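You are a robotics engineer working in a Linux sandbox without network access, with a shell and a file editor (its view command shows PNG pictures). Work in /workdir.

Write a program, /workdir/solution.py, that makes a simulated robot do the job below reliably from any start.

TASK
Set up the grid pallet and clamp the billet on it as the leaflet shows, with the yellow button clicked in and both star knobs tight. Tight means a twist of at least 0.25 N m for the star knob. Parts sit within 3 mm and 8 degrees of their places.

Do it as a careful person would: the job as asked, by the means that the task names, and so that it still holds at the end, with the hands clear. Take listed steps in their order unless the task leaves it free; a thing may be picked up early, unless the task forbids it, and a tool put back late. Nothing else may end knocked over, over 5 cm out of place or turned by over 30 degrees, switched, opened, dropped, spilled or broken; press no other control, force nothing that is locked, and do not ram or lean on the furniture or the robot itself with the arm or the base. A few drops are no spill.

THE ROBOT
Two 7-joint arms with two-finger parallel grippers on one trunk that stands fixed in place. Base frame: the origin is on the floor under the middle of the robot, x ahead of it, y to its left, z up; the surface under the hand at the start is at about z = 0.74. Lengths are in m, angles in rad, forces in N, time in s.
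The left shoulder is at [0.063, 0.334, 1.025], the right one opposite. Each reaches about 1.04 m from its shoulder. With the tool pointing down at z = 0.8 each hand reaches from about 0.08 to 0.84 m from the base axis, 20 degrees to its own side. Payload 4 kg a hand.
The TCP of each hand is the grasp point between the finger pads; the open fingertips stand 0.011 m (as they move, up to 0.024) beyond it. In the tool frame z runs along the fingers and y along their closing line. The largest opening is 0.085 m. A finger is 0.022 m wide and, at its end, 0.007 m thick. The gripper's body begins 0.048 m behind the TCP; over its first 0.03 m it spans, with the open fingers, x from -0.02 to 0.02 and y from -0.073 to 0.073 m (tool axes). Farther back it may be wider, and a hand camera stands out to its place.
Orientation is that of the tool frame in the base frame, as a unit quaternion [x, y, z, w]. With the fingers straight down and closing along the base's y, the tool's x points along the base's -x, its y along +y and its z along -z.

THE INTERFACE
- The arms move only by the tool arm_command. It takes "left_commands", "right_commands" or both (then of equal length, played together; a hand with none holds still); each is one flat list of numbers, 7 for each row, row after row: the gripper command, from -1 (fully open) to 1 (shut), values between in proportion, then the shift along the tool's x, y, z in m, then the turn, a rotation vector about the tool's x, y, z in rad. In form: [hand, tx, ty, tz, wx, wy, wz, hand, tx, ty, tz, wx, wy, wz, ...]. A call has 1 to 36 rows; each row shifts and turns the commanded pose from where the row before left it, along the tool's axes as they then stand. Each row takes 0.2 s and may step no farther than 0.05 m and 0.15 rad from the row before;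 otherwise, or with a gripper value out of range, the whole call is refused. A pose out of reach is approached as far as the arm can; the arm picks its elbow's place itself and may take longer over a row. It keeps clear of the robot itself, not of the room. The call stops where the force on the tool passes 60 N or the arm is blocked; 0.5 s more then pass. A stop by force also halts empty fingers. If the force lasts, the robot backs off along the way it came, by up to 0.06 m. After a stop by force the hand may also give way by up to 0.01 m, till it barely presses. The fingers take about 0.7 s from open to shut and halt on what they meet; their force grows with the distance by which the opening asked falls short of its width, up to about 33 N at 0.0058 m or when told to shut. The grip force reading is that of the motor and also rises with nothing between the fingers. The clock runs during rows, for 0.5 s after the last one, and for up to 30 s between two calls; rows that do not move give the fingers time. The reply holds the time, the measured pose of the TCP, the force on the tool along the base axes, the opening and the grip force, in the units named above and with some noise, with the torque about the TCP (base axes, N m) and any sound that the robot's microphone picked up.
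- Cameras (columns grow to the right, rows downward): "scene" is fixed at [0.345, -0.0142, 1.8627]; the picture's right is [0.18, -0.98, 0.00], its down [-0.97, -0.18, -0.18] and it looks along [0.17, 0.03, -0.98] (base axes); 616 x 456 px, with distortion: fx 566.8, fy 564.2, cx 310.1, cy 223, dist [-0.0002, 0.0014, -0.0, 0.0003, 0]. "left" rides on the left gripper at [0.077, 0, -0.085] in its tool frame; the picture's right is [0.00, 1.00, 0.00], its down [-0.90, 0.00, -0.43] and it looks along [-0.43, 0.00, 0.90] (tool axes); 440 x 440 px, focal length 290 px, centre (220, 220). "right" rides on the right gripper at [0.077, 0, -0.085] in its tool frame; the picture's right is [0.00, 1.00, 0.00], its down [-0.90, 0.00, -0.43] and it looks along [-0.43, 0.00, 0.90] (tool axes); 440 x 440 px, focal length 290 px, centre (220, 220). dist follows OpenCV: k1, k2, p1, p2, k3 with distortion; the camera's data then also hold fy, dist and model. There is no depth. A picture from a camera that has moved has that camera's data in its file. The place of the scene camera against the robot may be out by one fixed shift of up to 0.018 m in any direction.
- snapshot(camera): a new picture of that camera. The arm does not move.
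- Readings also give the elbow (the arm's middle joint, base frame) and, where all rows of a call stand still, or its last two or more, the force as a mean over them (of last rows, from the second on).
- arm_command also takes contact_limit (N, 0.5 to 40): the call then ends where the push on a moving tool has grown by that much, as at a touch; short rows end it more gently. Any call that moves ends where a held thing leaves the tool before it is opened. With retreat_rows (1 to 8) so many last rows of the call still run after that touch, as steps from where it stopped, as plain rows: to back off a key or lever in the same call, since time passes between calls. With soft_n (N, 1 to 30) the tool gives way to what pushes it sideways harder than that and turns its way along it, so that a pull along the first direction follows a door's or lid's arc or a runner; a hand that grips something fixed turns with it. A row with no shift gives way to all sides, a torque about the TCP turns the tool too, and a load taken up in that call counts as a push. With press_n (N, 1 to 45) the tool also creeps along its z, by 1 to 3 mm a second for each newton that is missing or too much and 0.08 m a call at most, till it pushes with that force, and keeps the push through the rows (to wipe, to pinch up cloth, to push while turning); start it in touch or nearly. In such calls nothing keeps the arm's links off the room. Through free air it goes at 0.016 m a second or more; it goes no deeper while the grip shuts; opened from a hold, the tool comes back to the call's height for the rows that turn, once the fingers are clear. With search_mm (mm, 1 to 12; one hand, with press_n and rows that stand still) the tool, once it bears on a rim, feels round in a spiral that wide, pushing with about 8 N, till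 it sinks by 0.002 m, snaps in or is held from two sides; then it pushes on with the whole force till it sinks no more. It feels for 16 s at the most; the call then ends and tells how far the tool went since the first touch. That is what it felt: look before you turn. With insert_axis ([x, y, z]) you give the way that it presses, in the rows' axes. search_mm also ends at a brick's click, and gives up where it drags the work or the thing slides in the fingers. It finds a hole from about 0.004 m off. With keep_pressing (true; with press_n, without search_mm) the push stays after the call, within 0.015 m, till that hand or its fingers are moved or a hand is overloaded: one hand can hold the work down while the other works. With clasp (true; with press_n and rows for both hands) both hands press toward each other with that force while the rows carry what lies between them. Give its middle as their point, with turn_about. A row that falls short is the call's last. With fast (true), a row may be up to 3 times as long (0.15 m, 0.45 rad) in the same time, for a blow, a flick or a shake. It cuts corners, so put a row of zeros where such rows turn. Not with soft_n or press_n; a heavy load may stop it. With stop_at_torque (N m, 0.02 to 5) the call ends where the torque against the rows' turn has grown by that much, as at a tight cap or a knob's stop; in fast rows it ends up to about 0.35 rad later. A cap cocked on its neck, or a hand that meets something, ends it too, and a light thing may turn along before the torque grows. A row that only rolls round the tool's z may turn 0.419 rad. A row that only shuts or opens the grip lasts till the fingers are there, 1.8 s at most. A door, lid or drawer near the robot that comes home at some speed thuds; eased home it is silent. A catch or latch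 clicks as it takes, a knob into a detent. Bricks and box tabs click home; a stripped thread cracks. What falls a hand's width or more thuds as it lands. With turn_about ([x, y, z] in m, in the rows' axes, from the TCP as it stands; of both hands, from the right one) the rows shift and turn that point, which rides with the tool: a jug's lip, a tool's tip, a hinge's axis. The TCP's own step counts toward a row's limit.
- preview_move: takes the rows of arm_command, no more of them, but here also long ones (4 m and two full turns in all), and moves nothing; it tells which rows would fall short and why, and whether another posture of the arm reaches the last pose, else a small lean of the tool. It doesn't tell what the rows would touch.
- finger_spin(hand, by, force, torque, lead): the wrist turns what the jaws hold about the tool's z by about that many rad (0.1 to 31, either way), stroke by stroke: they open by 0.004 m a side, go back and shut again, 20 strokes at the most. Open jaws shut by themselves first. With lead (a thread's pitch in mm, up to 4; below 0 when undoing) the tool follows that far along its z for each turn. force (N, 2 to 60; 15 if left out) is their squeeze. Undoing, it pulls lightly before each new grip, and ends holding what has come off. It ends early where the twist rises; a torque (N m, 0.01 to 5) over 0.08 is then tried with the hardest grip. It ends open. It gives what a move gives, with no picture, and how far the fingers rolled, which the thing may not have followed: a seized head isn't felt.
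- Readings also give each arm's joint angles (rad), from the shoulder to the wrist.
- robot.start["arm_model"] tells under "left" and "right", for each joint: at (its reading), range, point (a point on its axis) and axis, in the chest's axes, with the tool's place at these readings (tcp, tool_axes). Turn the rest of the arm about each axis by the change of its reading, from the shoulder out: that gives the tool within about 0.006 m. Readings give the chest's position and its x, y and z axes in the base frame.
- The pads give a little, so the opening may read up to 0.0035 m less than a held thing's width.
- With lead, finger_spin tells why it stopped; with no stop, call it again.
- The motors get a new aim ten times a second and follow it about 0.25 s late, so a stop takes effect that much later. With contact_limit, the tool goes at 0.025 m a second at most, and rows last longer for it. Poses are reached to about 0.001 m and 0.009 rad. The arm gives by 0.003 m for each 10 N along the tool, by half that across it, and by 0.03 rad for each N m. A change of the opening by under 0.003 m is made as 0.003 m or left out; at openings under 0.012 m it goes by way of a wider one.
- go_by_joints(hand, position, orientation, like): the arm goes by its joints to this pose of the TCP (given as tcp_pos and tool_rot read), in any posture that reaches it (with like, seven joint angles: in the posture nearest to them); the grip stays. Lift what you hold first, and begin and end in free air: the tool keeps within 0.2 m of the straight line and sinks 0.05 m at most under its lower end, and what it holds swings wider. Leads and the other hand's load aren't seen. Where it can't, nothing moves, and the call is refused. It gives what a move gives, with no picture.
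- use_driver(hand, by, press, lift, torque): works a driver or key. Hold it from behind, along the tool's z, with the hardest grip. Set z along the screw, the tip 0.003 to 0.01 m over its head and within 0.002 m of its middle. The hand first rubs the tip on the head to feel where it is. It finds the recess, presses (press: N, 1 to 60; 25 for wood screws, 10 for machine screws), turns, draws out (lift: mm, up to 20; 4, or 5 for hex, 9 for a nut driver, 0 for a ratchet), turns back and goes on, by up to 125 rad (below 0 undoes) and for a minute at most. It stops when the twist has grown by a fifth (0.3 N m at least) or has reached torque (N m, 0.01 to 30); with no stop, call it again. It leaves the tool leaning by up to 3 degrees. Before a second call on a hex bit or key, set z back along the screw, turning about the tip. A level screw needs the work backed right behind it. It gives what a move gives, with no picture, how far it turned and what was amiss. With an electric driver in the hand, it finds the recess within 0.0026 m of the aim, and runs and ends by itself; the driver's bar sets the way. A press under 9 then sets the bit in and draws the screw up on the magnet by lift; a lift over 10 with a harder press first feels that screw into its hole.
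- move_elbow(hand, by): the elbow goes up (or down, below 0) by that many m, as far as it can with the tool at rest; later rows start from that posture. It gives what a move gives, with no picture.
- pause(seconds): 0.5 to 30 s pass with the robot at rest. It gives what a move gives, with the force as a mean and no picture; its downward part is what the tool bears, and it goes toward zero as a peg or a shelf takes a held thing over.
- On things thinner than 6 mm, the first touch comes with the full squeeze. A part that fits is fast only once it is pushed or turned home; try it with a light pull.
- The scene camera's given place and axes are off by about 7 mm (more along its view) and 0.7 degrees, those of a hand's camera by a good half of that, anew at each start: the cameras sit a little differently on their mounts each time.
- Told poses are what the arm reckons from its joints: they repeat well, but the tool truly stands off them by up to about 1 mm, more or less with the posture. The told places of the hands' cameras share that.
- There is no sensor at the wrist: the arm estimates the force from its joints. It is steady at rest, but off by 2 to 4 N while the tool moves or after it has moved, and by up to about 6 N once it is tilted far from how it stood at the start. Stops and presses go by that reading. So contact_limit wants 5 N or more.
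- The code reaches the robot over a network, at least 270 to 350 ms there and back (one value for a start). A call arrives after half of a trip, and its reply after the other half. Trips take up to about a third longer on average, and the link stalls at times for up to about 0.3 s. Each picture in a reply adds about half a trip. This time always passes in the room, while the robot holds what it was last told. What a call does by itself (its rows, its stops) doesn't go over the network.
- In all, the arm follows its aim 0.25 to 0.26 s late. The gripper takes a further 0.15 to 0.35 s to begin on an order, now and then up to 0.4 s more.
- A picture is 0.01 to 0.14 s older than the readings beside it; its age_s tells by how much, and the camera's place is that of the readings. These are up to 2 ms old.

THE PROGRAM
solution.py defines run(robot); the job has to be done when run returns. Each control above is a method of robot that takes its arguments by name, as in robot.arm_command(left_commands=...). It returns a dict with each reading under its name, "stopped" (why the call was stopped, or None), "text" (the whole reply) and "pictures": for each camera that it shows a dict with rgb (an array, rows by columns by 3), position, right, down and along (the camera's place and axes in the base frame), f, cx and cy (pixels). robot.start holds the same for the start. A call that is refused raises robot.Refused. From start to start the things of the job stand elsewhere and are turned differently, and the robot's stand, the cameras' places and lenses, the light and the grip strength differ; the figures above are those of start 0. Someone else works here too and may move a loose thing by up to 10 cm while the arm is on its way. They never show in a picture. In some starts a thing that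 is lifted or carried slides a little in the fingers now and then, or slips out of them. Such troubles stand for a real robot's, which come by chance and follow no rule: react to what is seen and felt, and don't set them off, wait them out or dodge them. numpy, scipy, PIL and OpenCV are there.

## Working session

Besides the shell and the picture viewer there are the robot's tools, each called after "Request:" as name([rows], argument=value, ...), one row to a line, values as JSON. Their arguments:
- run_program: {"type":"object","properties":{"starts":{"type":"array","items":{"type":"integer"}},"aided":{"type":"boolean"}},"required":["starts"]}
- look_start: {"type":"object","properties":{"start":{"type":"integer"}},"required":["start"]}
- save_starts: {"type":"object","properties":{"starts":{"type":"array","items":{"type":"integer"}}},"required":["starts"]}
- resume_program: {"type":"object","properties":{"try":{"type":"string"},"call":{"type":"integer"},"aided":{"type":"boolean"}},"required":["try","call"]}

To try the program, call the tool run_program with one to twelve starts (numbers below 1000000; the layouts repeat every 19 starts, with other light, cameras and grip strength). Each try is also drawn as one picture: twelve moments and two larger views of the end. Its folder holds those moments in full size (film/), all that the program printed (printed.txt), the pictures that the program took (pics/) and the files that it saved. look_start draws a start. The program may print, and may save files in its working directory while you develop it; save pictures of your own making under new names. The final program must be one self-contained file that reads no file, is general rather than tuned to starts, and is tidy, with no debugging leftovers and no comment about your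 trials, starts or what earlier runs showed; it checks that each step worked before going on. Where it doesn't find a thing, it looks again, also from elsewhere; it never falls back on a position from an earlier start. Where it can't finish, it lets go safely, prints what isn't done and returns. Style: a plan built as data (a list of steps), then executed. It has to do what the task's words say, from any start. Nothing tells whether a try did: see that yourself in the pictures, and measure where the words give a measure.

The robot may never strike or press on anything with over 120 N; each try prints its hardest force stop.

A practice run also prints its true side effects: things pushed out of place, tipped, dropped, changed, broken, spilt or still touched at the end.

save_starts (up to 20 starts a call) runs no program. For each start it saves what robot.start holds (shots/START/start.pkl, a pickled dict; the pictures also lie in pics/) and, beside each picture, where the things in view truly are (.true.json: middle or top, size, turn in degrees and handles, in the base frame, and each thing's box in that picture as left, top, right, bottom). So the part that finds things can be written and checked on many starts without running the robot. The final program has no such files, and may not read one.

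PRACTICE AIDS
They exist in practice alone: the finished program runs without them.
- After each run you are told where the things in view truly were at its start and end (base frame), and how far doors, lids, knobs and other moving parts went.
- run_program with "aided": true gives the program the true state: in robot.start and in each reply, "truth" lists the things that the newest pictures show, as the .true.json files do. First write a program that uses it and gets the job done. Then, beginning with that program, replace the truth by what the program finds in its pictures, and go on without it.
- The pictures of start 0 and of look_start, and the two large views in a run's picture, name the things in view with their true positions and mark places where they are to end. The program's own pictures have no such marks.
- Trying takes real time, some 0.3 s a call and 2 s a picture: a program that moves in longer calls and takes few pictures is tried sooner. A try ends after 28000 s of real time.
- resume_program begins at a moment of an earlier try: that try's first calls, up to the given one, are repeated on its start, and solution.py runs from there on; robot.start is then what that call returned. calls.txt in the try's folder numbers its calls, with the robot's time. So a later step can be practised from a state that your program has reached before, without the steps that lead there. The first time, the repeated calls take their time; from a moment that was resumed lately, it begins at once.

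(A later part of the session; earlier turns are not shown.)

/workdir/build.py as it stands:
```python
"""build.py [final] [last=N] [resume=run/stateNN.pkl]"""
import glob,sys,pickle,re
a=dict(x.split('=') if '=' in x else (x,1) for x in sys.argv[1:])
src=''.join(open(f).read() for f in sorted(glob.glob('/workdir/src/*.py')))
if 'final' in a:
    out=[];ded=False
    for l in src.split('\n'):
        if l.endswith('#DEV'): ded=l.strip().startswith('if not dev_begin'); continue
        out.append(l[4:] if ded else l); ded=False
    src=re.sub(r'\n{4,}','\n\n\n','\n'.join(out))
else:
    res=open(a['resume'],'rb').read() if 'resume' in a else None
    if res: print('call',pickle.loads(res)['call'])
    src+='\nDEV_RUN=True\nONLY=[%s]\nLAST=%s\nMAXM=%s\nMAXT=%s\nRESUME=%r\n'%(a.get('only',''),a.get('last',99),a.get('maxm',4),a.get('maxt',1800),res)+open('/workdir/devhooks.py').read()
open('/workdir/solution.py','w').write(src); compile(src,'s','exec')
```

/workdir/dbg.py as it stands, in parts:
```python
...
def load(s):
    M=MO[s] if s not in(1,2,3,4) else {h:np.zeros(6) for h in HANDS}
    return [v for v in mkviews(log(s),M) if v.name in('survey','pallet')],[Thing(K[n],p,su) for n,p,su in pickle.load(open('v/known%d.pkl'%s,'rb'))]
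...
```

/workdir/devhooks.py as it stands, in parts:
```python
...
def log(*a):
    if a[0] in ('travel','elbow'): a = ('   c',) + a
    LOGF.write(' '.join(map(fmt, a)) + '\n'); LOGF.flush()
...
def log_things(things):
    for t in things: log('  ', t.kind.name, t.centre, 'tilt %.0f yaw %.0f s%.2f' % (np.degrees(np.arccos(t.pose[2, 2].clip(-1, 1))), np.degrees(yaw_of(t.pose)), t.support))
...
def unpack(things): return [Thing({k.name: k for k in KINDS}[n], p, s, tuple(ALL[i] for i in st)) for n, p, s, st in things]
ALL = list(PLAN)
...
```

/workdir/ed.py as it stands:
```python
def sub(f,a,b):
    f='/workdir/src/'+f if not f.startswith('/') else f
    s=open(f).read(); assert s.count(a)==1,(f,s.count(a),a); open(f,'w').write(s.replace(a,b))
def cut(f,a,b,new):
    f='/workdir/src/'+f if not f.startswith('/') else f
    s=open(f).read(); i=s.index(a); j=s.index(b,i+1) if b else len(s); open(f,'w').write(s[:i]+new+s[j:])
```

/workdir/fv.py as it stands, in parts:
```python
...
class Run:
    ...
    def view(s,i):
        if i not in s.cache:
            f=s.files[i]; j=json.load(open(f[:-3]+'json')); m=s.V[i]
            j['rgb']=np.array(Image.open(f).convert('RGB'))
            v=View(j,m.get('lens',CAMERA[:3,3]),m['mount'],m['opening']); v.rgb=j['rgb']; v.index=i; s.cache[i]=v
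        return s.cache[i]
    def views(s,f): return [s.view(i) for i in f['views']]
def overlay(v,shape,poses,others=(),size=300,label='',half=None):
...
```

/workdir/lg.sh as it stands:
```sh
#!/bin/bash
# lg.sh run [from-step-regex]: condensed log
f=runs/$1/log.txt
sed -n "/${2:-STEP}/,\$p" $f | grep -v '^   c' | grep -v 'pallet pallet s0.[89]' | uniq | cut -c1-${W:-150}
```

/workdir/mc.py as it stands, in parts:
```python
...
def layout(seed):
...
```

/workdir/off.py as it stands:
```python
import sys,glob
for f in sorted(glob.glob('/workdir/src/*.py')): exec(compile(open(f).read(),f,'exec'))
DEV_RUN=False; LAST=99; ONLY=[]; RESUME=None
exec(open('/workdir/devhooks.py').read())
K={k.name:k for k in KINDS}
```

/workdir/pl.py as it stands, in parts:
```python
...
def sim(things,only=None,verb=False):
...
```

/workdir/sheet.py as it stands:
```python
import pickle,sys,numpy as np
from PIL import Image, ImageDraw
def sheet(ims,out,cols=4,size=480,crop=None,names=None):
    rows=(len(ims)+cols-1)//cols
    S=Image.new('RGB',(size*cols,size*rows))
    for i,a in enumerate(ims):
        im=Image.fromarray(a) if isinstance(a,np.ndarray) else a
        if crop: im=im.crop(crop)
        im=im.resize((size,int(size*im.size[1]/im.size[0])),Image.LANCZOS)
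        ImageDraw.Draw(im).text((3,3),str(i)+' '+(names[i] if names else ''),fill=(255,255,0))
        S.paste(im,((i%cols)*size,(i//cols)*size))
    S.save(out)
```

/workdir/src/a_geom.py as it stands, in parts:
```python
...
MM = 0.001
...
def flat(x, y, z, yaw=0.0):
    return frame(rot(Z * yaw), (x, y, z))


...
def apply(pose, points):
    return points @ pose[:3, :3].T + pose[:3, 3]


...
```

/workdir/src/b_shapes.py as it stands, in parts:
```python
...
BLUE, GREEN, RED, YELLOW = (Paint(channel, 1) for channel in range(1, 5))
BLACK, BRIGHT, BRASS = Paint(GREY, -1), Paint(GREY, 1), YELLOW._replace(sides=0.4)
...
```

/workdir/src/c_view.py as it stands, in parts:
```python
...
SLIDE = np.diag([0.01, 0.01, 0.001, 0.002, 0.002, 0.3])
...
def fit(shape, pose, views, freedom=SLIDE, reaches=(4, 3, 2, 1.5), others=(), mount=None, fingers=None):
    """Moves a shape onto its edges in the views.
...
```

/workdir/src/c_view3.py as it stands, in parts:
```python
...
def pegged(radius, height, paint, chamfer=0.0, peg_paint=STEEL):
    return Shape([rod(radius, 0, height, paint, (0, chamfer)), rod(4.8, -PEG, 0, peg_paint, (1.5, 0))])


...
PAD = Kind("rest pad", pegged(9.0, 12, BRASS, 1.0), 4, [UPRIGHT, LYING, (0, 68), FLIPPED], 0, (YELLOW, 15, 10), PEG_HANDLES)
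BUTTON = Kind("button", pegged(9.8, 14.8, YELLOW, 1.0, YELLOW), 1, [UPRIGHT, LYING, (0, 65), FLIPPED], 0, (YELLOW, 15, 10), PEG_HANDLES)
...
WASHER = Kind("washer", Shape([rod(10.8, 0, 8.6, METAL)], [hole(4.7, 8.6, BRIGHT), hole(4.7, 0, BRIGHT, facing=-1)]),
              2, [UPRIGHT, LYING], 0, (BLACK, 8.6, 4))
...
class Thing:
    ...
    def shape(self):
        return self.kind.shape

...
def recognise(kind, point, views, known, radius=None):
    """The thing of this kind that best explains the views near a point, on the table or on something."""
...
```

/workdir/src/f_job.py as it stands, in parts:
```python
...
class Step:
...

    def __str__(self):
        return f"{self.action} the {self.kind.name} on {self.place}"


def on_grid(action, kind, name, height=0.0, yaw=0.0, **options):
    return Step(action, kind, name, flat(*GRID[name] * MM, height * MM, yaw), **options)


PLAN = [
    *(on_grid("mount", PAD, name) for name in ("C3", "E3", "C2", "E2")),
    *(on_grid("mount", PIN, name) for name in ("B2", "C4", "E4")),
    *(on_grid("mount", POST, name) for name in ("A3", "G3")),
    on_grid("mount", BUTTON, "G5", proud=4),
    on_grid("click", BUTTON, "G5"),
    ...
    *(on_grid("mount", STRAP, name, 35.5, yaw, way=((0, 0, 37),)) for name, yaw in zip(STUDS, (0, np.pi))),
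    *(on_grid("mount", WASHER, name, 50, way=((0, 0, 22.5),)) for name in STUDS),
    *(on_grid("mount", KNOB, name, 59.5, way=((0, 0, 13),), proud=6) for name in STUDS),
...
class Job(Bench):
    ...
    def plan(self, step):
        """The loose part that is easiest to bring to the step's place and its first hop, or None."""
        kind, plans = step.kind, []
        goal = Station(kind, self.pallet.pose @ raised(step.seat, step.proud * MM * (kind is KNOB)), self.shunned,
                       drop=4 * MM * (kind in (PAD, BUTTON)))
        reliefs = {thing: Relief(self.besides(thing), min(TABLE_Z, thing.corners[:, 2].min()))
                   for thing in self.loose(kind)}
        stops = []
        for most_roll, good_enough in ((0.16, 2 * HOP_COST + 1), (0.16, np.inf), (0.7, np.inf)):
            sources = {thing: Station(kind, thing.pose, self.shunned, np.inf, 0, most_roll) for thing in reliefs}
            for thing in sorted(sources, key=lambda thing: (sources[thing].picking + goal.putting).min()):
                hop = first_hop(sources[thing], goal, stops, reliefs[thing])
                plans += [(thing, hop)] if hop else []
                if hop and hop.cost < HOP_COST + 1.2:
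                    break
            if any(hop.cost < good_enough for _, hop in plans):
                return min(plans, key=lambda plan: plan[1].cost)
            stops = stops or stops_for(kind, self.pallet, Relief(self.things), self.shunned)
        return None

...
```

```bash
cd /workdir && export OMP_NUM_THREADS=1 OPENBLAS_NUM_THREADS=1 && python3 - <<'E'
from ed import *
sub('f_job.py','''(mm)

    def __str__''','''(mm)
    drop: float = 0.0           # how far it may slide down by itself where the fingers lack room (mm)

    def __str__''')
sub('f_job.py','on_grid("mount", PAD, name) for','on_grid("mount", PAD, name, drop=4) for')
sub('f_job.py','on_grid("mount", BUTTON, "G5", proud=4)','on_grid("mount", BUTTON, "G5", proud=4, drop=4)')
sub('f_job.py','WASHER, name, 50, way=((0, 0, 22.5),))','WASHER, name, 50, way=((0, 0, 22.5),), drop=8)')
sub('f_job.py','drop=4 * MM * (kind in (PAD, BUTTON)))','drop=step.drop * MM)')
E
python3 - <<'E'
from mc import *
for s in (2,4,6,8,30): print(s,sim(layout(s),[WASHER],True))
E
```

```text
HOP c0 washer B3 left last cost 5.7 from [ 0.346 -0.083  0.744] [-64.  -0.   0.] to [ 0.535 -0.088  0.815] [-147.   -0.    0.] w22
HOP c0 washer F3 left last cost 10.5 from [0.278 0.211 0.751] [-136.  -40.    0.] to [ 0.5   -0.203  0.815] [-127.   50.    0.] w22
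2 []
HOP c0 washer B3 right last cost 5.6 from [ 0.695 -0.495  0.744] [92. -0.  0.] to [ 0.665 -0.032  0.815] [102.  -0.   0.] w22
HOP c0 washer F3 left stop cost 13.6 from [0.632 0.309 0.751] [ 8. -0.  0.] to [ 0.482 -0.068  0.751] [60.  0.  0.] w22
HOP c0 washer F3 left last cost 8.9 from [ 0.484 -0.064  0.751] [-120.   60.    0.] to [ 0.67  -0.152  0.815] [-178.  -30.    0.] w22
4 ['washerF3:14l-0/0l60/-30d(5s)']
HOP c0 washer B3 left last cost 5.4 from [0.679 0.156 0.744] [-123.   -0.    0.] to [ 0.536 -0.092  0.815] [-105.   -0.    0.] w22
HOP c0 washer F3 right stop cost 15.6 from [ 0.525 -0.326  0.751] [-10.   0.   0.] to [ 0.692 -0.268  0.751] [-90.  -0.   0.] w22
HOP c0 washer F3 right last cost 8.9 from [ 0.692 -0.272  0.751] [90. 60.  0.] to [ 0.621 -0.177  0.815] [135. -30.   0.] w22
6 ['washerF3:16r0/-0r60/-30d(5s)']
HOP c0 washer B3 left last cost 5.7 from [0.509 0.438 0.744] [-94.  -0.   0.] to [ 0.546 -0.031  0.815] [-76.  -0.   0.] w22
HOP c0 washer F3 right last cost 9.5 from [ 0.424 -0.149  0.751] [-101.  -30.    0.] to [0.518 0.085 0.815] [-46.  60.   0.] w22
8 []
HOP c0 washer B3 right last cost 5.8 from [0.259 0.266 0.744] [163.  -0.   0.] to [ 0.462 -0.146  0.815] [93. -0.  0.] w22
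HOP c0 washer F3 right stop cost 14.2 from [ 0.271 -0.49   0.751] [ 16. -20.   0.] to [0.66  0.012 0.751] [-90. -20.   0.] w22
HOP c0 washer F3 left last cost 8.7 from [0.66  0.016 0.751] [-90.  60.  -0.] to [ 0.562 -0.08   0.815] [-147.  -30.    0.] w22
30 ['washerF3:14r-20/-20l60/-30d(5s)']
```

```bash
cd /workdir && python3 - <<'E'
from ed import *
s=open('devhooks.py').read()
s+='''
_plan = Job.plan
def plan_forced(job, step):
    if ALL.index(step) in FORCE:
        FORCE.remove(ALL.index(step)); log('FORCED'); return None
    T = time.time(); r = _plan(job, step)
    if not r: log('NO WAY', '%.0fs' % (time.time() - T))
    return r
Job.plan = plan_forced
'''
open('devhooks.py','w').write(s)
sub('/workdir/build.py',"ONLY=[%s]\\n","FORCE=[%s]\\nONLY=[%s]\\n")
sub('/workdir/build.py',"%(a.get('only','')","%(a.get('force',''),a.get('only','')")
sub('/workdir/off.py',"ONLY=[];","ONLY=[]; FORCE=[];")
E
python3 build.py only=0,1,2,3,7,8,9,13 force=7,9,13 maxm=4 maxt=1500
```

```text
(no output)
```

Request:
run_program(starts=[3,11,15,6])

```text
start 3: the program ran to its end; ended at 933 s after 391 calls; force stops 0; side effects: none; picture: runs/021_start3/film.png
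truly, at the start (base frame, m): grid pallet middle [0.5, -0.064, 0.788], turned 151.0 degrees; rest pad middle [0.76, 0.148, 0.754], turned 64.0 degrees; rest pad middle [0.336, 0.371, 0.751], turned 63.0 degrees; rest pad middle [0.251, 0.306, 0.751], turned 55.0 degrees; rest pad middle [0.346, 0.324, 0.751], turned -164.0 degrees; stop pin middle [0.626, -0.403, 0.76], turned -38.0 degrees; stop pin middle [0.511, -0.234, 0.76], turned 75.0 degrees; stop pin middle [0.355, -0.292, 0.76], turned 19.0 degrees; heel post middle [0.357, 0.221, 0.764], turned -94.0 degrees; heel post middle [0.381, 0.137, 0.764], turned -112.0 degrees; aluminium billet middle [0.29, -0.035, 0.752], turned 116.0 degrees; side jaw middle [0.362, -0.527, 0.755], turned -164.0 degrees; strap clamp middle [0.754, 0.212, 0.747], turned -5.0 degrees; thick washer middle [0.605, 0.172, 0.744], turned -73.0 degrees; strap clamp middle [0.595, 0.338, 0.747], turned 65.0 degrees; thick washer middle [0.378, 0.382, 0.744], turned 172.0 degrees
truly, at the end (base frame, m): grid pallet middle [0.5, -0.064, 0.788], turned 151.0 degrees; rest pad middle [0.487, -0.024, 0.766], turned -133.0 degrees; rest pad middle [0.54, -0.054, 0.766], turned -46.0 degrees; rest pad middle [0.526, -0.08, 0.766], turned -175.0 degrees; rest pad middle [0.473, -0.051, 0.766], turned -104.0 degrees; stop pin middle [0.626, -0.403, 0.76], turned -38.0 degrees; stop pin middle [0.511, -0.234, 0.76], turned 75.0 degrees; stop pin middle [0.355, -0.292, 0.76], turned 19.0 degrees; heel post middle [0.578, -0.109, 0.778], turned -96.0 degrees; heel post middle [0.42, -0.022, 0.778], turned -52.0 degrees; aluminium billet middle [0.29, -0.035, 0.752], turned 116.0 degrees; side jaw middle [0.525, -0.018, 0.773], turned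 151.0 degrees; strap clamp middle [0.754, 0.212, 0.747], turned -5.0 degrees; thick washer middle [0.605, 0.172, 0.744], turned -73.0 degrees; strap clamp middle [0.595, 0.338, 0.747], turned 65.0 degrees; thick washer middle [0.378, 0.382, 0.744], turned 172.0 degrees
mount the rest pad on E2: the rest pad lies otherwise than it seemed
mount the rest pad on E2: the rest pad lies otherwise than it seemed

start 11: the program ran to its end; ended at 667 s after 301 calls; force stops 0; side effects: none; picture: runs/021_start11/film.png
truly, at the start (base frame, m): grid pallet middle [0.528, 0.02, 0.788], turned -90.0 degrees; rest pad middle [0.672, 0.122, 0.751], turned 116.0 degrees; rest pad middle [0.488, 0.198, 0.751], turned 117.0 degrees; rest pad middle [0.354, 0.46, 0.751], turned -52.0 degrees; rest pad middle [0.695, 0.353, 0.748], turned 106.0 degrees; stop pin middle [0.64, 0.076, 0.76], turned -116.0 degrees; stop pin middle [0.486, -0.152, 0.76], turned 70.0 degrees; stop pin middle [0.427, -0.203, 0.76], turned 159.0 degrees; heel post middle [0.467, 0.441, 0.764], turned 59.0 degrees; heel post middle [0.424, 0.235, 0.749], turned 164.0 degrees; aluminium billet middle [0.353, 0.088, 0.752], turned -22.0 degrees; side jaw middle [0.322, -0.062, 0.755], turned -88.0 degrees; strap clamp middle [0.431, 0.29, 0.747], turned 135.0 degrees; thick washer middle [0.499, 0.372, 0.744], turned 65.0 degrees; strap clamp middle [0.39, 0.199, 0.747], turned -25.0 degrees; thick washer middle [0.465, 0.21, 0.744], turned 163.0 degrees
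truly, at the end (base frame, m): grid pallet middle [0.528, 0.02, 0.788], turned -90.0 degrees; rest pad middle [0.53, 0.051, 0.766], turned -15.0 degrees; rest pad middle [0.53, -0.01, 0.766], turned 58.0 degrees; rest pad middle [0.5, 0.05, 0.766], turned -52.0 degrees; rest pad middle [0.5, -0.01, 0.766], turned -25.0 degrees; stop pin middle [0.64, 0.076, 0.76], turned -116.0 degrees; stop pin middle [0.486, -0.152, 0.76], turned 70.0 degrees; stop pin middle [0.427, -0.203, 0.76], turned 159.0 degrees; heel post middle [0.53, 0.11, 0.778], turned 106.0 degrees; heel post middle [0.53, -0.069, 0.778], turned 17.0 degrees; aluminium billet middle [0.353, 0.088, 0.752], turned -22.0 degrees; side jaw middle [0.476, 0.02, 0.773], turned -90.0 degrees; strap clamp middle [0.431, 0.29, 0.747], turned 135.0 degrees; thick washer middle [0.499, 0.372, 0.744], turned 65.0 degrees; strap clamp middle [0.39, 0.199, 0.747], turned -25.0 degrees; thick washer middle [0.465, 0.21, 0.744], turned 163.0 degrees

start 15: the program ran to its end; ended at 868 s after 397 calls; force stops 0; side effects: none; picture: runs/021_start15/film.png
truly, at the start (base frame, m): grid pallet middle [0.648, -0.155, 0.788], turned -84.0 degrees; rest pad middle [0.506, 0.027, 0.751], turned -120.0 degrees; rest pad middle [0.684, 0.079, 0.763], turned 22.0 degrees; rest pad middle [0.671, 0.285, 0.751], turned -98.0 degrees; rest pad middle [0.548, 0.009, 0.751], turned -106.0 degrees; stop pin middle [0.401, -0.172, 0.76], turned 60.0 degrees; stop pin middle [0.459, -0.207, 0.76], turned -4.0 degrees; stop pin middle [0.774, -0.274, 0.76], turned -131.0 degrees; heel post middle [0.438, 0.272, 0.764], turned 157.0 degrees; heel post middle [0.67, 0.234, 0.764], turned 62.0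 degrees; aluminium billet middle [0.47, -0.083, 0.752], turned 93.0 degrees; side jaw middle [0.736, -0.545, 0.755], turned -139.0 degrees; strap clamp middle [0.447, 0.082, 0.747], turned 62.0 degrees; thick washer middle [0.771, 0.089, 0.744], turned -77.0 degrees; strap clamp middle [0.479, 0.201, 0.747], turned 32.0 degrees; thick washer middle [0.823, 0.13, 0.744], turned -128.0 degrees
truly, at the end (base frame, m): grid pallet middle [0.648, -0.155, 0.788], turned -84.0 degrees; rest pad middle [0.647, -0.125, 0.766], turned 56.0 degrees; rest pad middle [0.684, 0.079, 0.763], turned 22.0 degrees; rest pad middle [0.617, -0.129, 0.766], turned -132.0 degrees; rest pad middle [0.653, -0.184, 0.766], turned -121.0 degrees; stop pin middle [0.401, -0.172, 0.76], turned 60.0 degrees; stop pin middle [0.459, -0.207, 0.76], turned -4.0 degrees; stop pin middle [0.774, -0.274, 0.76], turned -131.0 degrees; heel post middle [0.438, 0.272, 0.764], turned 157.0 degrees; heel post middle [0.67, 0.234, 0.764], turned 62.0 degrees; aluminium billet middle [0.47, -0.083, 0.752], turned 93.0 degrees; side jaw middle [0.736, -0.545, 0.755], turned -139.0 degrees; strap clamp middle [0.447, 0.082, 0.747], turned 62.0 degrees; thick washer middle [0.771, 0.089, 0.744], turned -77.0 degrees; strap clamp middle [0.479, 0.201, 0.747], turned 32.0 degrees; thick washer middle [0.823, 0.13, 0.744], turned -128.0 degrees
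mount the rest pad on E2: the rest pad isn't where it was
mount the rest pad on E2: the rest pad isn't where it was
mount the rest pad on E2: the rest pad isn't where it was
mount the rest pad on E2: the rest pad isn't where it was
not done: mount the rest pad on E2
not done: mount the heel post on A3
not done: mount the heel post on G3
not done: mount the button on G5
not done: mount the side jaw on C1 and E1

start 6: the program ran to its end; ended at 925 s after 400 calls; force stops 0; side effects: none; picture: runs/021_start6/film.png
truly, at the start (base frame, m): grid pallet middle [0.482, -0.086, 0.788], turned -96.0 degrees; rest pad middle [0.549, 0.334, 0.751], turned 69.0 degrees; rest pad middle [0.358, 0.232, 0.751], turned 13.0 degrees; rest pad middle [0.436, 0.269, 0.751], turned -59.0 degrees; rest pad middle [0.544, 0.067, 0.751], turned 14.0 degrees; stop pin middle [0.627, -0.199, 0.76], turned -150.0 degrees; stop pin middle [0.533, -0.482, 0.76], turned 145.0 degrees; stop pin middle [0.609, -0.455, 0.76], turned -50.0 degrees; heel post middle [0.585, 0.126, 0.764], turned -19.0 degrees; heel post middle [0.595, 0.262, 0.764], turned 144.0 degrees; aluminium billet middle [0.302, -0.046, 0.752], turned 38.0 degrees; side jaw middle [0.378, -0.469, 0.755], turned -63.0 degrees; strap clamp middle [0.428, 0.189, 0.747], turned -97.0 degrees; thick washer middle [0.466, 0.355, 0.744], turned -94.0 degrees; strap clamp middle [0.331, 0.184, 0.747], turned 5.0 degrees; thick washer middle [0.693, 0.126, 0.744], turned -158.0 degrees
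truly, at the end (base frame, m): grid pallet middle [0.482, -0.086, 0.788], turned -96.0 degrees; rest pad middle [0.488, -0.056, 0.766], turned -174.0 degrees; rest pad middle [0.45, -0.113, 0.766], turned 40.0 degrees; rest pad middle [0.481, -0.115, 0.766], turned 27.0 degrees; stop pin middle [0.627, -0.199, 0.76], turned -150.0 degrees; stop pin middle [0.533, -0.482, 0.76], turned 145.0 degrees; stop pin middle [0.609, -0.455, 0.76], turned -50.0 degrees; heel post middle [0.494, 0.003, 0.778], turned 54.0 degrees; heel post middle [0.474, -0.176, 0.778], turned -35.0 degrees; aluminium billet middle [0.302, -0.046, 0.752], turned 38.0 degrees; side jaw middle [0.431, -0.08, 0.773], turned -96.0 degrees; strap clamp middle [0.428, 0.189, 0.747], turned -97.0 degrees; thick washer middle [0.466, 0.355, 0.744], turned -94.0 degrees; strap clamp middle [0.331, 0.184, 0.747], turned 5.0 degrees; thick washer middle [0.693, 0.126, 0.744], turned -158.0 degrees; star knob middle [0.606, -0.294, 0.751], turned 75.0 degrees
mount the rest pad on E2: the rest pad slipped out of the fingers
mount the rest pad on E2: the rest pad isn't where it was
mount the rest pad on E2: the right hand didn't get there: it fell short
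mount the heel post on G3: the heel post slipped out of the fingers
```

```bash
cd /workdir; W=170 ./lg.sh 021_start3 'STEP 3' | grep -v "held.*s0.[6-9]" | head -60; echo ======; W=170 ./lg.sh 021_start15 'STEP 3' | head -30
```

```text
STEP 3 mount the rest pad on E2 call 107 real 370
search rest pad None lacking 0 [33, 34, 35, 36, 37, 38, 39, 40, 41, 42, 43, 44]
   rest pad [0.76  0.146 0.752] tilt 180 yaw 180 s0.52
NO WAY 5s
 fit#21 sight rest pad s0.59 d [1.1 2.2 3.4] r [-0.1 -0.1  2.4]
HOP c144 rest pad E2 left stop cost 21.2 from [0.761 0.149 0.755] [-88.  60.   0.] to [ 0.435 -0.192  0.749] [180. -30.   0.] w19
 fit#22 sight rest pad s0.64 d [ 0.3 -0.1 -0.2] r [-0.2  0.  -1.4]
HOP c158 rest pad E2 right stop cost 10.1 from [ 0.436 -0.192  0.749] [  0. -40.   0.] to [0.596 0.064 0.751] [-40.  50.   0.] w19
 fit#24 sight rest pad s0.44 d [ 0.9  4.7 -0.5] r [  -0.1   -0.  -177.9]
MISHAP the rest pad lies otherwise than it seemed
HOP c166 rest pad E2 left stop cost 12.2 from [ 0.437 -0.187  0.749] [-178.  -30.    3.] to [0.596 0.064 0.751] [-100.   60.    0.] w19
 fit#25 sight rest pad s0.64 d [-8.1  1.3 -0. ] r [ -7.1 179.7  -5. ]
MISHAP the rest pad lies otherwise than it seemed
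HOP c174 rest pad E2 right stop cost 12.6 from [ 0.429 -0.186  0.749] [  2. -30.  -3.] to [0.452 0.336 0.751] [-0. 60.  0.] w19
 fit#26 sight rest pad s0.61 d [-1.9 -1.7  0.2] r [133.4   4.5  -0.6]
HOP c189 rest pad E2 left last cost 4.1 from [0.452 0.336 0.752] [20. -0.  0.] to [ 0.488 -0.024  0.764] [51.  0.  0.] w19
 fit#28 sight rest pad s0.65 d [0.3 1.4 0.2] r [  -0.3   -0.2 -179.4]
 fit#31 held rest pad s0.58 d [ 0. -0.  0.] r [ 0. -0.  0.]
seated at [0.604 0.167 0.772]
 fit#34 placed e15 rest pad s0.64 d [-0.1  0.2 -0. ] r [-0.  0.  1.]
STEP 7 mount the heel post on A3 call 211 real 663
FORCED
 fit#35 sight heel post s0.73 d [1.5 0.7 3. ] r [-0.1 -0.   3.8]
search heel post [0.381 0.137 0.766] lacking 0 [66, 67, 68]
   heel post [0.381 0.137 0.765] tilt 0 yaw 0 s0.70
HOP c232 heel post A3 right last cost 3.2 from [0.355 0.221 0.763] [-24.   0.   0.] to [ 0.577 -0.109  0.765] [-19.  -0.  -1.] w18
 fit#36 sight heel post s0.85 d [ 0.8 -1.3 -0.3] r [-0.1 -0.2 11.9]
seated at [0.775 1.056 0.22 ]
 fit#42 placed e34 heel post s0.82 d [ 0.  -0.4 -0.3] r [ 0.   0.  -4.9]
STEP 8 mount the heel post on G3 call 253 real 763
HOP c253 heel post G3 right last cost 3.1 from [0.381 0.137 0.765] [90. -0.  0.] to [ 0.42  -0.023  0.764] [151.  -0.  -0.] w18
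 fit#43 sight heel post s0.85 d [ 0.3 -1.7 -1.7] r [ 0.   0.1 -3.8]
seated at [-0.027  0.763 -0.055]
 fit#49 placed e36 heel post s0.82 d [ 0.  -0.3 -0.3] r [-0.  -0.  -5.3]
STEP 9 mount the button on G5 call 271 real 811
FORCED
 fit#50 sight button s0.62 d [0.3 0.1 1.1] r [ 0.1 -0.2  0. ]
search button [ 0.374 -0.23   0.751] lacking 0 [82, 83, 84]
   button [ 0.37  -0.219  0.75 ] tilt 90 yaw -170 s0.66
HOP c293 button G5 right last cost 10.4 from [ 0.37  -0.219  0.75 ] [ 12. -40.   0.] to [ 0.392 -0.075  0.765] [141.  50.   0.] w20
 fit#51 sight button s0.80 d [-0.1 -0.3  0.1] r [ 0.   0.  -0.4]
 fit#52 held first button s0.50 d [ 0.5 -0.1  0.2] r [-0.  -0.3 -0. ]
 fit#53 held button s0.58 d [ 2.2 -0.1 -0.3] r [-0.   7.3 -0. ]
 fit#55 held button s0.59 d [ 0.  -0.1  0.2] r [-0.   0.9 -0. ]
seated at [ 0.319 -0.132 12.69 ]
seated at [ 0.419  0.068 12.49 ]
seated at [-0.781  1.968  3.79 ]
 fit#58 placed e25 button s0.80 d [ 0.1 -0.1 -0.2] r [ 0.   0.  -0.7]
STEP 13 mount the side jaw on C1 and E1 call 312 real 939
FORCED
 fit#59 sight side jaw s0.72 d [-0.4  0.3  0.5] r [ 1.4 -0.   0. ]
search side jaw [ 0.361 -0.528  0.755] lacking 0 [93, 94, 95]
   side jaw [ 0.361 -0.528  0.754] tilt 78 yaw -164 s0.71
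HOP c333 side jaw C1 and E1 right stop cost 7.5 from [ 0.361 -0.528  0.754] [-74. -18.   0.] to [0.596 0.054 0.751] [90. 26.  0.] w84
 fit#60 sight side jaw s0.80 d [-0.1  0.2  0.2] r [-0.2 -0.2  0.1]
 fit#61 held first side jaw s0.48 d [-0.7 -0.   1.5] r [0.  1.7 0.1]
HOP c352 side jaw C1 and E1 left last cost 3.5 from [0.596 0.064 0.754] [-90.  24.   0.] to [ 0.528 -0.014  0.763] [ 61. -10.   0.] w84
 fit#63 sight side jaw s0.80 d [ 1.   1.9 -1.2] r [ 0.9 -0.2 -0. ]
 fit#65 pallet pallet s0.78 d [-1.   0.7  1.3] r [-0.2 -0.1 -0. ]
 fit#67 pallet pallet s0.77 d [0.2 0.1 0. ] r [-0. -0.  0.]
======
STEP 3 mount the rest pad on E2 call 106 real 313
closer rest pad [0.688 0.08  0.755] lacking 1 [45, 46, 47]
search rest pad None lacking 1 [33, 34, 35, 36, 37, 38, 39, 40, 41, 42, 43, 44]
search rest pad None lacking 0 [48, 49, 50, 51, 52, 53, 54, 55, 56, 57, 58, 59, 60, 61, 62, 63, 64, 65]
   rest pad [0.686 0.074 0.773] tilt 0 yaw 1 s0.52
HOP c184 rest pad E2 right last cost 5.1 from [0.686 0.074 0.773] [31. 10.  0.] to [ 0.623 -0.189  0.765] [146.  10.   0.] w19
 fit#21 sight rest pad s0.37 d [-1.   7.  -1.6] r [ 0.   0.  -2.1]
MISHAP the rest pad isn't where it was
closer rest pad [0.684 0.08  0.755] lacking 1 [71, 72, 73]
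closer rest pad [ 0.48  -0.042  0.755] lacking 1 [74, 75, 76]
closer rest pad [ 0.56  -0.066  0.755] lacking 1 [77, 78, 79]
search rest pad [0.686 0.074 0.773] lacking 1 [68, 69, 70]
closer rest pad [0.688 0.08  0.755] lacking 1 [92, 93, 94]
search rest pad [0.686 0.074 0.773] lacking 1 [80, 81, 82, 83, 84, 85, 86, 87, 88, 89, 90, 91]
search rest pad [0.686 0.074 0.773] lacking 0 [95, 96, 97, 98, 99, 100, 101, 102, 103, 104, 105, 106, 107, 108, 109, 110, 111, 112]
   rest pad [0.686 0.074 0.773] tilt 0 yaw 0 s0.52
HOP c300 rest pad E2 right last cost 5.1 from [0.686 0.074 0.773] [30. 10.  0.] to [ 0.623 -0.189  0.765] [146.  10.   0.] w19
 fit#22 sight rest pad s0.36 d [-0.9  7.2 -1. ] r [ 0.   0.  -1.2]
MISHAP the rest pad isn't where it was
closer rest pad [0.684 0.078 0.755] lacking 1 [118, 119, 120]
closer rest pad [ 0.48  -0.042  0.755] lacking 1 [121, 122, 123]
closer rest pad [ 0.56  -0.066  0.755] lacking 0 [124, 125, 126]
search rest pad [0.686 0.074 0.773] lacking 0 [115, 116, 117]
   rest pad [0.684 0.079 0.773] tilt 180 yaw -179 s0.51
HOP c339 rest pad E2 left stop cost 20.0 from [0.684 0.079 0.773] [-99.  50.   0.] to [0.532 0.049 0.749] [ 90. -40.   0.] w19
 fit#23 sight rest pad s0.35 d [-0.1 -0.5  0.5] r [ 0.   0.  -1.1]
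MISHAP the rest pad isn't where it was
closer rest pad [0.684 0.078 0.755] lacking 1 [132, 133, 134]
closer rest pad [ 0.48  -0.044  0.755] lacking 1 [135, 136, 137]
closer rest pad [ 0.56  -0.064  0.755] lacking 0 [138, 139, 140]
```

```bash
cd /workdir && W=170 ./lg.sh 021_start6 'STEP 3' | grep -v "held.*s0.[6-9]" | head -64; echo ======; W=170 ./lg.sh 021_start11 'STEP 3' | grep -v "held.*s0.[6-9]"| head -40
```

```text
STEP 3 mount the rest pad on E2 call 104 real 331
HOP c104 rest pad E2 left stop cost 20.8 from [0.435 0.27  0.751] [-120.   50.   -0.] to [0.34  0.287 0.749] [-90. -40.   0.] w19
 fit#21 sight rest pad s0.79 d [0.9 1.4 1. ] r [ 0.  -0.  -1.1]
HOP c119 rest pad E2 left stop cost 10.5 from [0.34  0.288 0.749] [ 90. -40.   0.] to [ 0.612 -0.144  0.751] [-90.  50.   0.] w19
 fit#23 sight rest pad s0.59 d [-3.  -3.  -0.8] r [ 0. -0.  2.]
MISHAP the rest pad slipped out of the fingers
search rest pad [0.337 0.285 0.776] lacking 0 [35, 36, 37]
   rest pad [0.34 0.29 0.75] tilt 90 yaw 100 s0.56
HOP c137 rest pad E2 left stop cost 10.6 from [0.34 0.29 0.75] [ 94. -40.   0.] to [ 0.612 -0.144  0.751] [-90.  50.   0.] w19
 fit#24 sight rest pad s0.03 d [-1.6 -7.7  1.5] r [ 72.  -67.5 -72. ]
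MISHAP the rest pad isn't where it was
search rest pad [0.34 0.29 0.75] lacking 0 [40, 41, 42]
   rest pad [0.352 0.22  0.749] tilt 90 yaw -35 s0.53
HOP c150 rest pad E2 right stop cost 12.3 from [0.352 0.22  0.749] [-36.  50.   0.] to [0.612 0.064 0.751] [180. -40.   0.] w19
MISHAP the right hand didn't get there: it fell short
HOP c157 rest pad E2 right stop cost 12.7 from [0.352 0.22  0.749] [144. -40.  -0.] to [0.612 0.064 0.751] [80. 50.  0.] w19
 fit#25 sight rest pad s0.60 d [ 0.6 -1.2 -1.2] r [ 0.   0.  -3.7]
HOP c172 rest pad E2 left last cost 4.1 from [0.612 0.064 0.752] [80. -0.  0.] to [ 0.451 -0.112  0.765] [-16.  -0.  -0.] w19
 fit#27 sight rest pad s0.74 d [-0.4 -1.1 -0.6] r [-0.   0.  99.3]
seated at [ 0.625 -0.222  1.18 ]
 fit#33 placed e23 rest pad s0.73 d [-0.5 -0.2  0.1] r [ 0.   0.  -0.7]
STEP 7 mount the heel post on A3 call 193 real 593
FORCED
 fit#34 sight heel post s0.77 d [0.8 0.2 3.7] r [ 0.1 -0.2  3.2]
search heel post [0.595 0.263 0.766] lacking 0 [55, 56, 57]
   heel post [0.594 0.241 0.749] tilt 90 yaw -96 s0.72
HOP c216 heel post A3 left last cost 3.1 from [0.585 0.126 0.764] [ 0. -0. -0.] to [0.494 0.004 0.765] [74. -0.  0.] w18
 fit#35 sight heel post s0.84 d [-0.2  0.7  0.3] r [ 0.2 -0.2 -8. ]
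seated at [-0.042  0.618  0.494]
 fit#41 placed e35 heel post s0.83 d [ 0.  -0.2  0.1] r [ 0.  -0.  -6.1]
STEP 8 mount the heel post on G3 call 235 real 689
HOP c235 heel post G3 left stop cost 12.0 from [0.594 0.241 0.749] [-3. -0. -0.] to [ 0.623 -0.138  0.749] [-60.  10.  -0.] w48
 fit#42 sight heel post s0.71 d [-0.7 -0.4 -0.3] r [-0.1  0.1 -0.7]
MISHAP the heel post slipped out of the fingers
search heel post [0.601 0.075 0.795] lacking 0 [65, 66, 67]
   heel post [0.592 0.15  0.75 ] tilt 90 yaw -130 s0.64
HOP c251 heel post G3 left stop cost 13.3 from [0.592 0.15  0.75 ] [-34.  -0.  -0.] to [ 0.623 -0.138  0.749] [-60.  10.  -0.] w48
 fit#43 sight heel post s0.65 d [-0.5  1.1 -1.1] r [ 0.   0.  -1.5]
HOP c265 heel post G3 left last cost 6.3 from [ 0.612 -0.144  0.749] [-150.  -30.    0.] to [ 0.475 -0.176  0.765] [34. 60. -0.] w18
 fit#45 sight heel post s0.67 d [ 0.4 -1.2  1.4] r [8.7 5.1 1.1]
seated at [ 0.435 -0.272  1.004]
 fit#51 placed e32 heel post s0.85 d [ 0.3 -0.3  0.2] r [-0.   0.   1.7]
STEP 9 mount the button on G5 call 283 real 823
FORCED
 fit#52 sight button s0.66 d [ 0.1  0.2 -0.5] r [-0.   0.1 -0.3]
search button [ 0.42  -0.33   0.749] lacking 0 [79, 80, 81]
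   button [ 0.42  -0.328  0.75 ] tilt 90 yaw -158 s0.70
HOP c306 button G5 right stop cost 13.3 from [ 0.42  -0.328  0.75 ] [ 23. -10.   0.] to [0.628 0.094 0.75 ] [-90. -10.   0.] w20
 fit#53 sight button s0.70 d [ 0.   0.3 -0.4] r [ 0.  -0.1 -0.6]
HOP c321 button G5 left last cost 8.5 from [0.628 0.096 0.75 ] [-90.  60.  -0.] to [ 0.534 -0.183  0.766] [ 73. -30.  -0.] w20
 fit#55 sight button s0.68 d [2.4 0.8 0.3] r [-0.1  0.   0.4]
seated at [ 0.59  -0.394 10.997]
seated at [ 0.49  -0.894 10.897]
seated at [0.99  1.706 0.397]
 fit#61 placed e28 button s0.80 d [ 0.  -0.2 -0.3] r [ 0.  -0.  -0.9]
STEP 13 mount the side jaw on C1 and E1 call 344 real 1002
FORCED
 fit#62 sight side jaw s0.78 d [-0.1  0.3 -0.2] r [-0.2  0.5 -0.1]
search side jaw [ 0.379 -0.469  0.754] lacking 0 [93, 94, 95]
   side jaw [ 0.379 -0.469  0.754] tilt 78 yaw -63 s0.75
HOP c364 side jaw C1 and E1 right last cost 8.5 from [ 0.379 -0.469  0.754] [-153.   28.   -0.] to [ 0.425 -0.08   0.765] [174. -50.  -0.] w84
 fit#63 sight side jaw s0.68 d [-0.2 -0.7  0.1] r [-0.6  0.6 -0.1]
 fit#64 held first side jaw s0.16 d [-1.2  0.   0.5] r [ 0. -0.  0.]
 fit#66 pallet pallet s0.76 d [ 0.1  0.7 -1. ] r [ 0.1  0.2 -0.1]
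======
STEP 3 mount the rest pad on E2 call 99 real 313
HOP c99 rest pad E2 left last cost 7.0 from [0.694 0.353 0.748] [ 1. 18. -0.] to [ 0.5   -0.009  0.764] [-150.  -50.    0.] w19
 fit#21 sight rest pad s0.67 d [ 0.4  0.8 -0.4] r [ 0. -0.  1.]
seated at [-0.246 -0.347  0.408]
 fit#27 placed e15 rest pad s0.64 d [ 0.5 -0.3 -0.1] r [-0.   0.   0.1]
STEP 7 mount the heel post on A3 call 117 real 363
FORCED
 fit#28 sight heel post s0.83 d [0.1 0.3 0.7] r [ 0.  -0.2 -2.2]
search heel post [0.467 0.442 0.764] lacking 0 [38, 39, 40]
   heel post [0.467 0.418 0.749] tilt 90 yaw 117 s0.83
HOP c137 heel post A3 right last cost 6.1 from [0.467 0.418 0.749] [90. 50.  0.] to [0.53  0.11  0.765] [140. -40.  -0.] w18
 fit#29 sight heel post s0.79 d [-0.4 -2.2 -0.8] r [0.  0.  0.1]
 fit#30 held first heel post s0.39 d [ 0.9 -0.3  0.1] r [ 0.  -0.4 -0. ]
seated at [0.677 0.066 0.302]
 fit#36 placed e42 heel post s0.86 d [0.2 0.2 0.2] r [ 0. -0.  1.]
STEP 8 mount the heel post on G3 call 158 real 479
HOP c158 heel post G3 left last cost 6.0 from [0.424 0.235 0.749] [-107.  -30.    0.] to [ 0.53  -0.07   0.765] [50. 60.  0.] w18
 fit#37 sight heel post s0.82 d [0.4 0.1 0.1] r [0.1 0.  0.6]
seated at [-0.188 -0.421  0.372]
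 fit#43 placed e34 heel post s0.85 d [0.2 0.1 0.3] r [-0.   0.  -0.8]
STEP 9 mount the button on G5 call 180 real 538
FORCED
 fit#44 sight button s0.57 d [ 1.  -0.1  1.5] r [ 0.   0.  -2.6]
search button [ 0.378 -0.193  0.751] lacking 0 [54, 55, 56]
   button [ 0.38  -0.187  0.751] tilt 90 yaw 171 s0.56
HOP c207 button G5 right stop cost 10.7 from [ 0.38  -0.187  0.751] [-25. -30.  -0.] to [ 0.676 -0.128  0.751] [100.  60.   0.] w20
 fit#45 sight button s0.68 d [-1.3  0.1 -1. ] r [-0.1 -0.1 -0.6]
HOP c221 button G5 right last cost 3.5 from [ 0.676 -0.128  0.753] [100.  -0.   0.] to [ 0.59  -0.069  0.764] [10.  0. -0.] w20
 fit#47 sight button s0.87 d [ 0.7 -1.1 -0.8] r [ 0.1 -0.  -0.8]
seated at [0.367 0.508 2.69 ]
 fit#53 placed e26 button s0.77 d [-0.2 -0.3  0.3] r [ 0.  -0.  -2.3]
STEP 13 mount the side jaw on C1 and E1 call 240 real 710
FORCED
 fit#54 sight side jaw s0.70 d [-0.6 -1.3  2.5] r [-0.4  1.5  0.3]
search side jaw [ 0.321 -0.063  0.756] lacking 0 [68, 69, 70]
   side jaw [ 0.321 -0.063  0.756] tilt 78 yaw -88 s0.67
HOP c263 side jaw C1 and E1 left last cost 5.7 from [ 0.321 -0.063  0.756] [-178.   48.   -0.] to [0.468 0.019 0.765] [180. -30.  -0.] w84
 fit#55 sight side jaw s0.79 d [ 1.2  1.3 -2. ] r [-0.1 -0.1 -0. ]
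 fit#57 pallet pallet s0.76 d [ 2.1  1.1 -0.3] r [-0.1 -0.   0. ]
 fit#59 pallet pallet s0.77 d [-0.  -0.1 -0.1] r [0. 0. 0.]
```

```bash
cd /workdir && export OMP_NUM_THREADS=1 OPENBLAS_NUM_THREADS=1 && python3 - <<'E'
from fv import *
import off
R=Run('021_start15')
th=unpack(pickle.load(open('runs/021_start15/state03.pkl','rb'))['things'])
log_things([t for t in th if 'rack' in t.kind.name])
true=flat(0.684,0.079,0.762)
ims=[]
for idx in ([45,46,47],[68,69,70],[71,72,73],[66,67]):
    vs=[R.view(i) for i in idx]
    m=fit(PAD.shape,true,vs,SLIDE,others=th)
    print(idx,m.support,m.evidence,apply(m.pose,PAD.shape.centre))
    off.DEBUG=1
    t=recognise(PAD,np.array([0.686,0.08,0.755]),vs,th)
    ims+=[overlay(v,PAD.shape,[t.pose,m.pose],th,size=360,half=35) for v in vs]
sheet(ims,'v/a.png',4,360)
E
```

```text
   big rack [ 0.671 -0.4    0.751] tilt 0 yaw 90 s0.92
   big rack [0.657 0.124 0.751] tilt 0 yaw 94 s0.83
   small rack [ 0.481 -0.43   0.751] tilt 0 yaw 90 s0.91
[45, 46, 47] 0.5750708266553628 27.73258826121704 [0.684 0.079 0.762]
rest pad [0.686 0.08  0.755] 0.74 3 [0.683 0.079 0.751] 1.0 0.46 2
rest pad [0.686 0.08  0.755] 0.751 3 [0.684 0.079 0.762] 1.0 0.58 27
rest pad [0.686 0.08  0.755] 0.762 3 [0.684 0.078 0.773] -1.0 0.36 -24
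[68, 69, 70] 0.48256723327229556 4.607064218050655 [0.684 0.079 0.762]
rest pad [0.686 0.08  0.755] 0.74 3 [0.683 0.078 0.752] 1.0 0.47 2
rest pad [0.686 0.08  0.755] 0.751 3 [0.684 0.079 0.762] 1.0 0.49 5
rest pad [0.686 0.08  0.755] 0.762 3 [0.684 0.078 0.773] -1.0 0.39 -11
[71, 72, 73] 0.5613092699775353 24.575509446443903 [0.684 0.079 0.763]
rest pad [0.686 0.08  0.755] 0.74 3 [0.684 0.079 0.752] 1.0 0.46 2
rest pad [0.686 0.08  0.755] 0.751 3 [0.684 0.079 0.763] 1.0 0.57 26
rest pad [0.686 0.08  0.755] 0.762 3 [0.684 0.079 0.773] -1.0 0.38 -19
[66, 67] 0.7587496376875813 40.27199754789176 [0.685 0.08  0.762]
rest pad [0.686 0.08  0.755] 0.74 2 [0.684 0.08  0.759] 1.0 0.7 32
rest pad [0.686 0.08  0.755] 0.751 2 [0.685 0.08  0.762] 1.0 0.75 40
rest pad [0.686 0.08  0.755] 0.762 2 [0.686 0.081 0.765] 1.0 0.64 27
```

View /workdir/v/a.png

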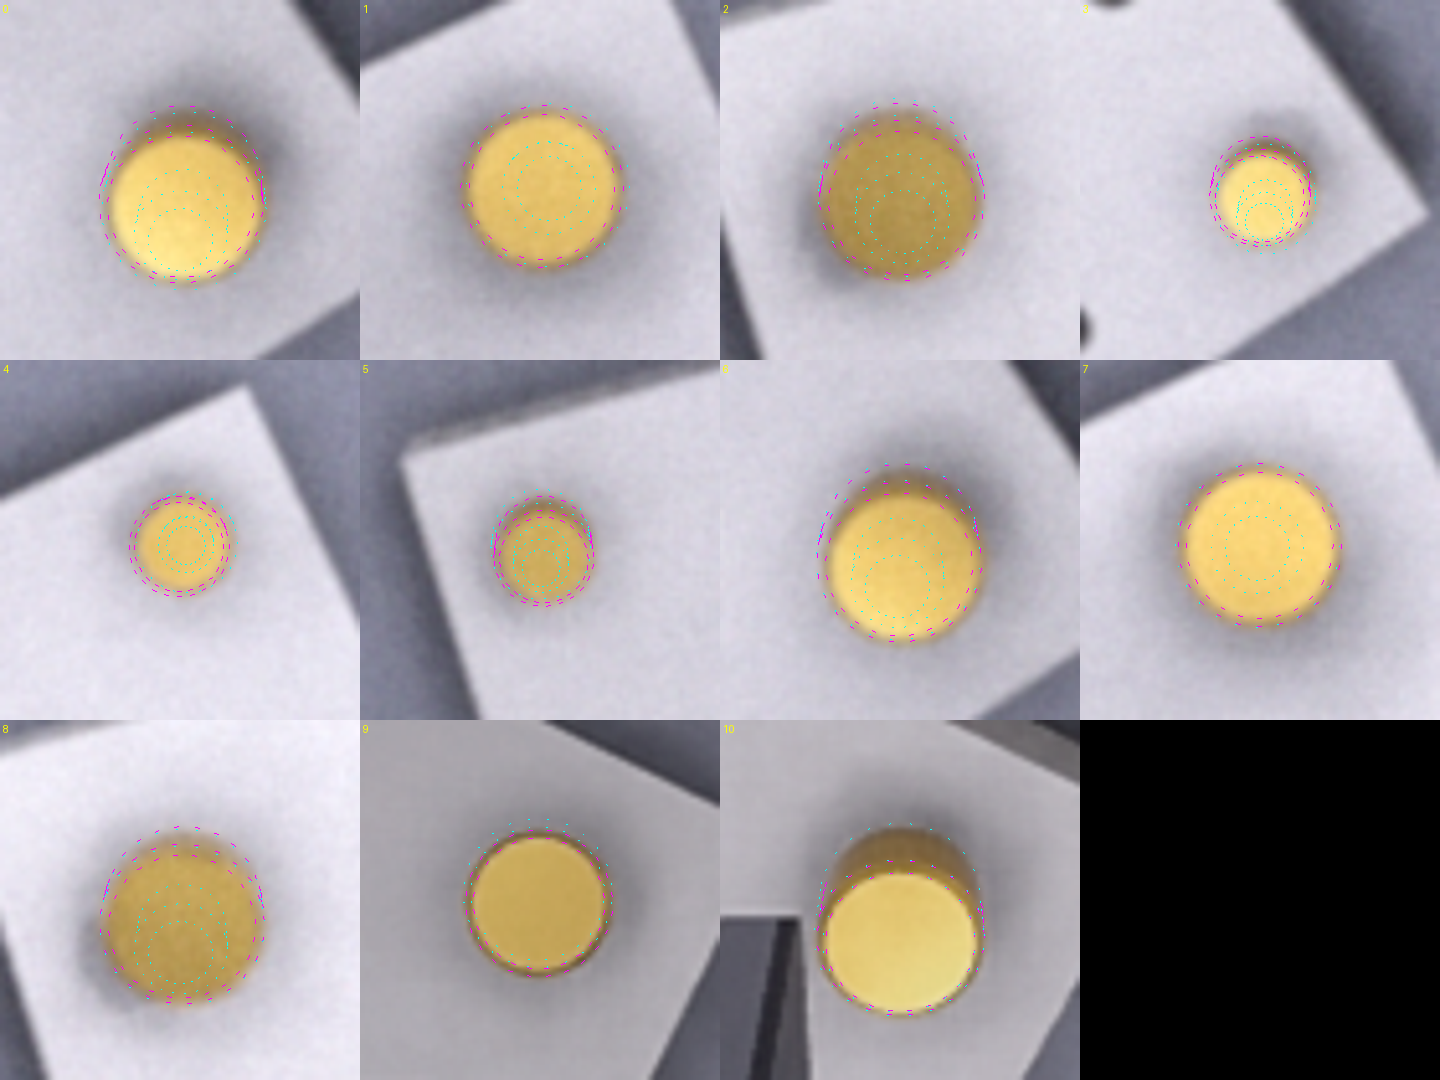

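```bash
cd /workdir && export OMP_NUM_THREADS=1 OPENBLAS_NUM_THREADS=1 && cat > ev.py <<'E'
from fv import *
import collections
def compare(kind,shapes,runs,labels=('placed','sight','held')):
    res=collections.defaultdict(list)
    for r in runs:
        R=Run(r)
        for n,f in enumerate(R.F):
            lab=f['label'].split()[0]
            if f['kind']!=kind.name or lab not in labels or 'first' in f['label']: continue
            th=[Thing(K[t[0]],t[1]) for t in f['things']]
            c=apply(f['prior'],kind.shape.centre)
            me=min([t for t in th if t.kind is kind],key=lambda t:norm(t.centre-c))
            others=[t for t in th if t is not me]
            vs=R.views(f); row=[]
            for sh in shapes:
                m=fit(sh,f['pose'],vs,SLIDE,others=others)
                row.append((m.support,*(1000*(m.pose-f['pose'])[:3,3])))
            if max(x[0] for x in row)>0.35: res[lab+str(min(len(vs),2))+('L' if abs(f['pose'][2,2])<.9 else '')].append(row)
        R.cache.clear()
    for k,v in sorted(res.items()):
        v=np.array(v); print(k,len(v),'| '.join('mean %.2f p10 %.2f min %.2f d %.2f dz %.2f '%(v[:,i,0].mean(),np.percentile(v[:,i,0],10),v[:,i,0].min(),norm(v[:,i,1:3],axis=1).mean(),v[:,i,3].mean()) for i in range(len(shapes))))
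RUNS=[os.path.basename(d) for d in sorted(glob.glob('runs/02[01]_*'))]
if __name__=='__main__':
    compare(PAD,[PAD.shape,pegged(8.9,11.7,BRASS),pegged(9,12,YELLOW,1.0),pegged(8.9,11.7,BRASS._replace(sides=0.25))],RUNS)
E
time python3 ev.py
```

```text
held1 63 mean 0.67 p10 0.59 min 0.56 d 0.06 dz 0.01 | mean 0.62 p10 0.54 min 0.45 d 0.46 dz -0.16 | mean 0.66 p10 0.59 min 0.46 d 0.15 dz -0.15 | mean 0.61 p10 0.51 min 0.44 d 0.51 dz -0.14 
held1L 3 mean 0.66 p10 0.62 min 0.61 d 0.88 dz -0.16 | mean 0.66 p10 0.63 min 0.62 d 0.56 dz -0.10 | mean 0.61 p10 0.55 min 0.53 d 1.20 dz -0.21 | mean 0.67 p10 0.64 min 0.62 d 0.49 dz -0.08 
placed1 30 mean 0.63 p10 0.54 min 0.51 d 0.05 dz 0.06 | mean 0.64 p10 0.61 min 0.57 d 0.41 dz -0.14 | mean 0.72 p10 0.67 min 0.66 d 0.14 dz -0.17 | mean 0.64 p10 0.59 min 0.55 d 0.45 dz -0.11 
placed2 30 mean 0.64 p10 0.55 min 0.52 d 0.33 dz 0.42 | mean 0.72 p10 0.66 min 0.62 d 0.62 dz -0.21 | mean 0.73 p10 0.65 min 0.58 d 0.56 dz 0.00 | mean 0.72 p10 0.66 min 0.63 d 0.63 dz -0.24 
sight2 40 mean 0.67 p10 0.57 min 0.35 d 0.05 dz 0.02 | mean 0.61 p10 0.43 min 0.26 d 0.24 dz -0.50 | mean 0.60 p10 0.44 min 0.25 d 0.25 dz -0.37 | mean 0.61 p10 0.42 min 0.26 d 0.25 dz -0.48 
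sight2L 7 mean 0.60 p10 0.53 min 0.44 d 0.05 dz -0.01 | mean 0.61 p10 0.54 min 0.44 d 0.21 dz -0.05 | mean 0.66 p10 0.60 min 0.53 d 0.17 dz -0.03 | mean 0.59 p10 0.49 min 0.40 d 0.21 dz -0.06 
real	0m13.553s
user	0m12.883s
sys	0m0.296s
```

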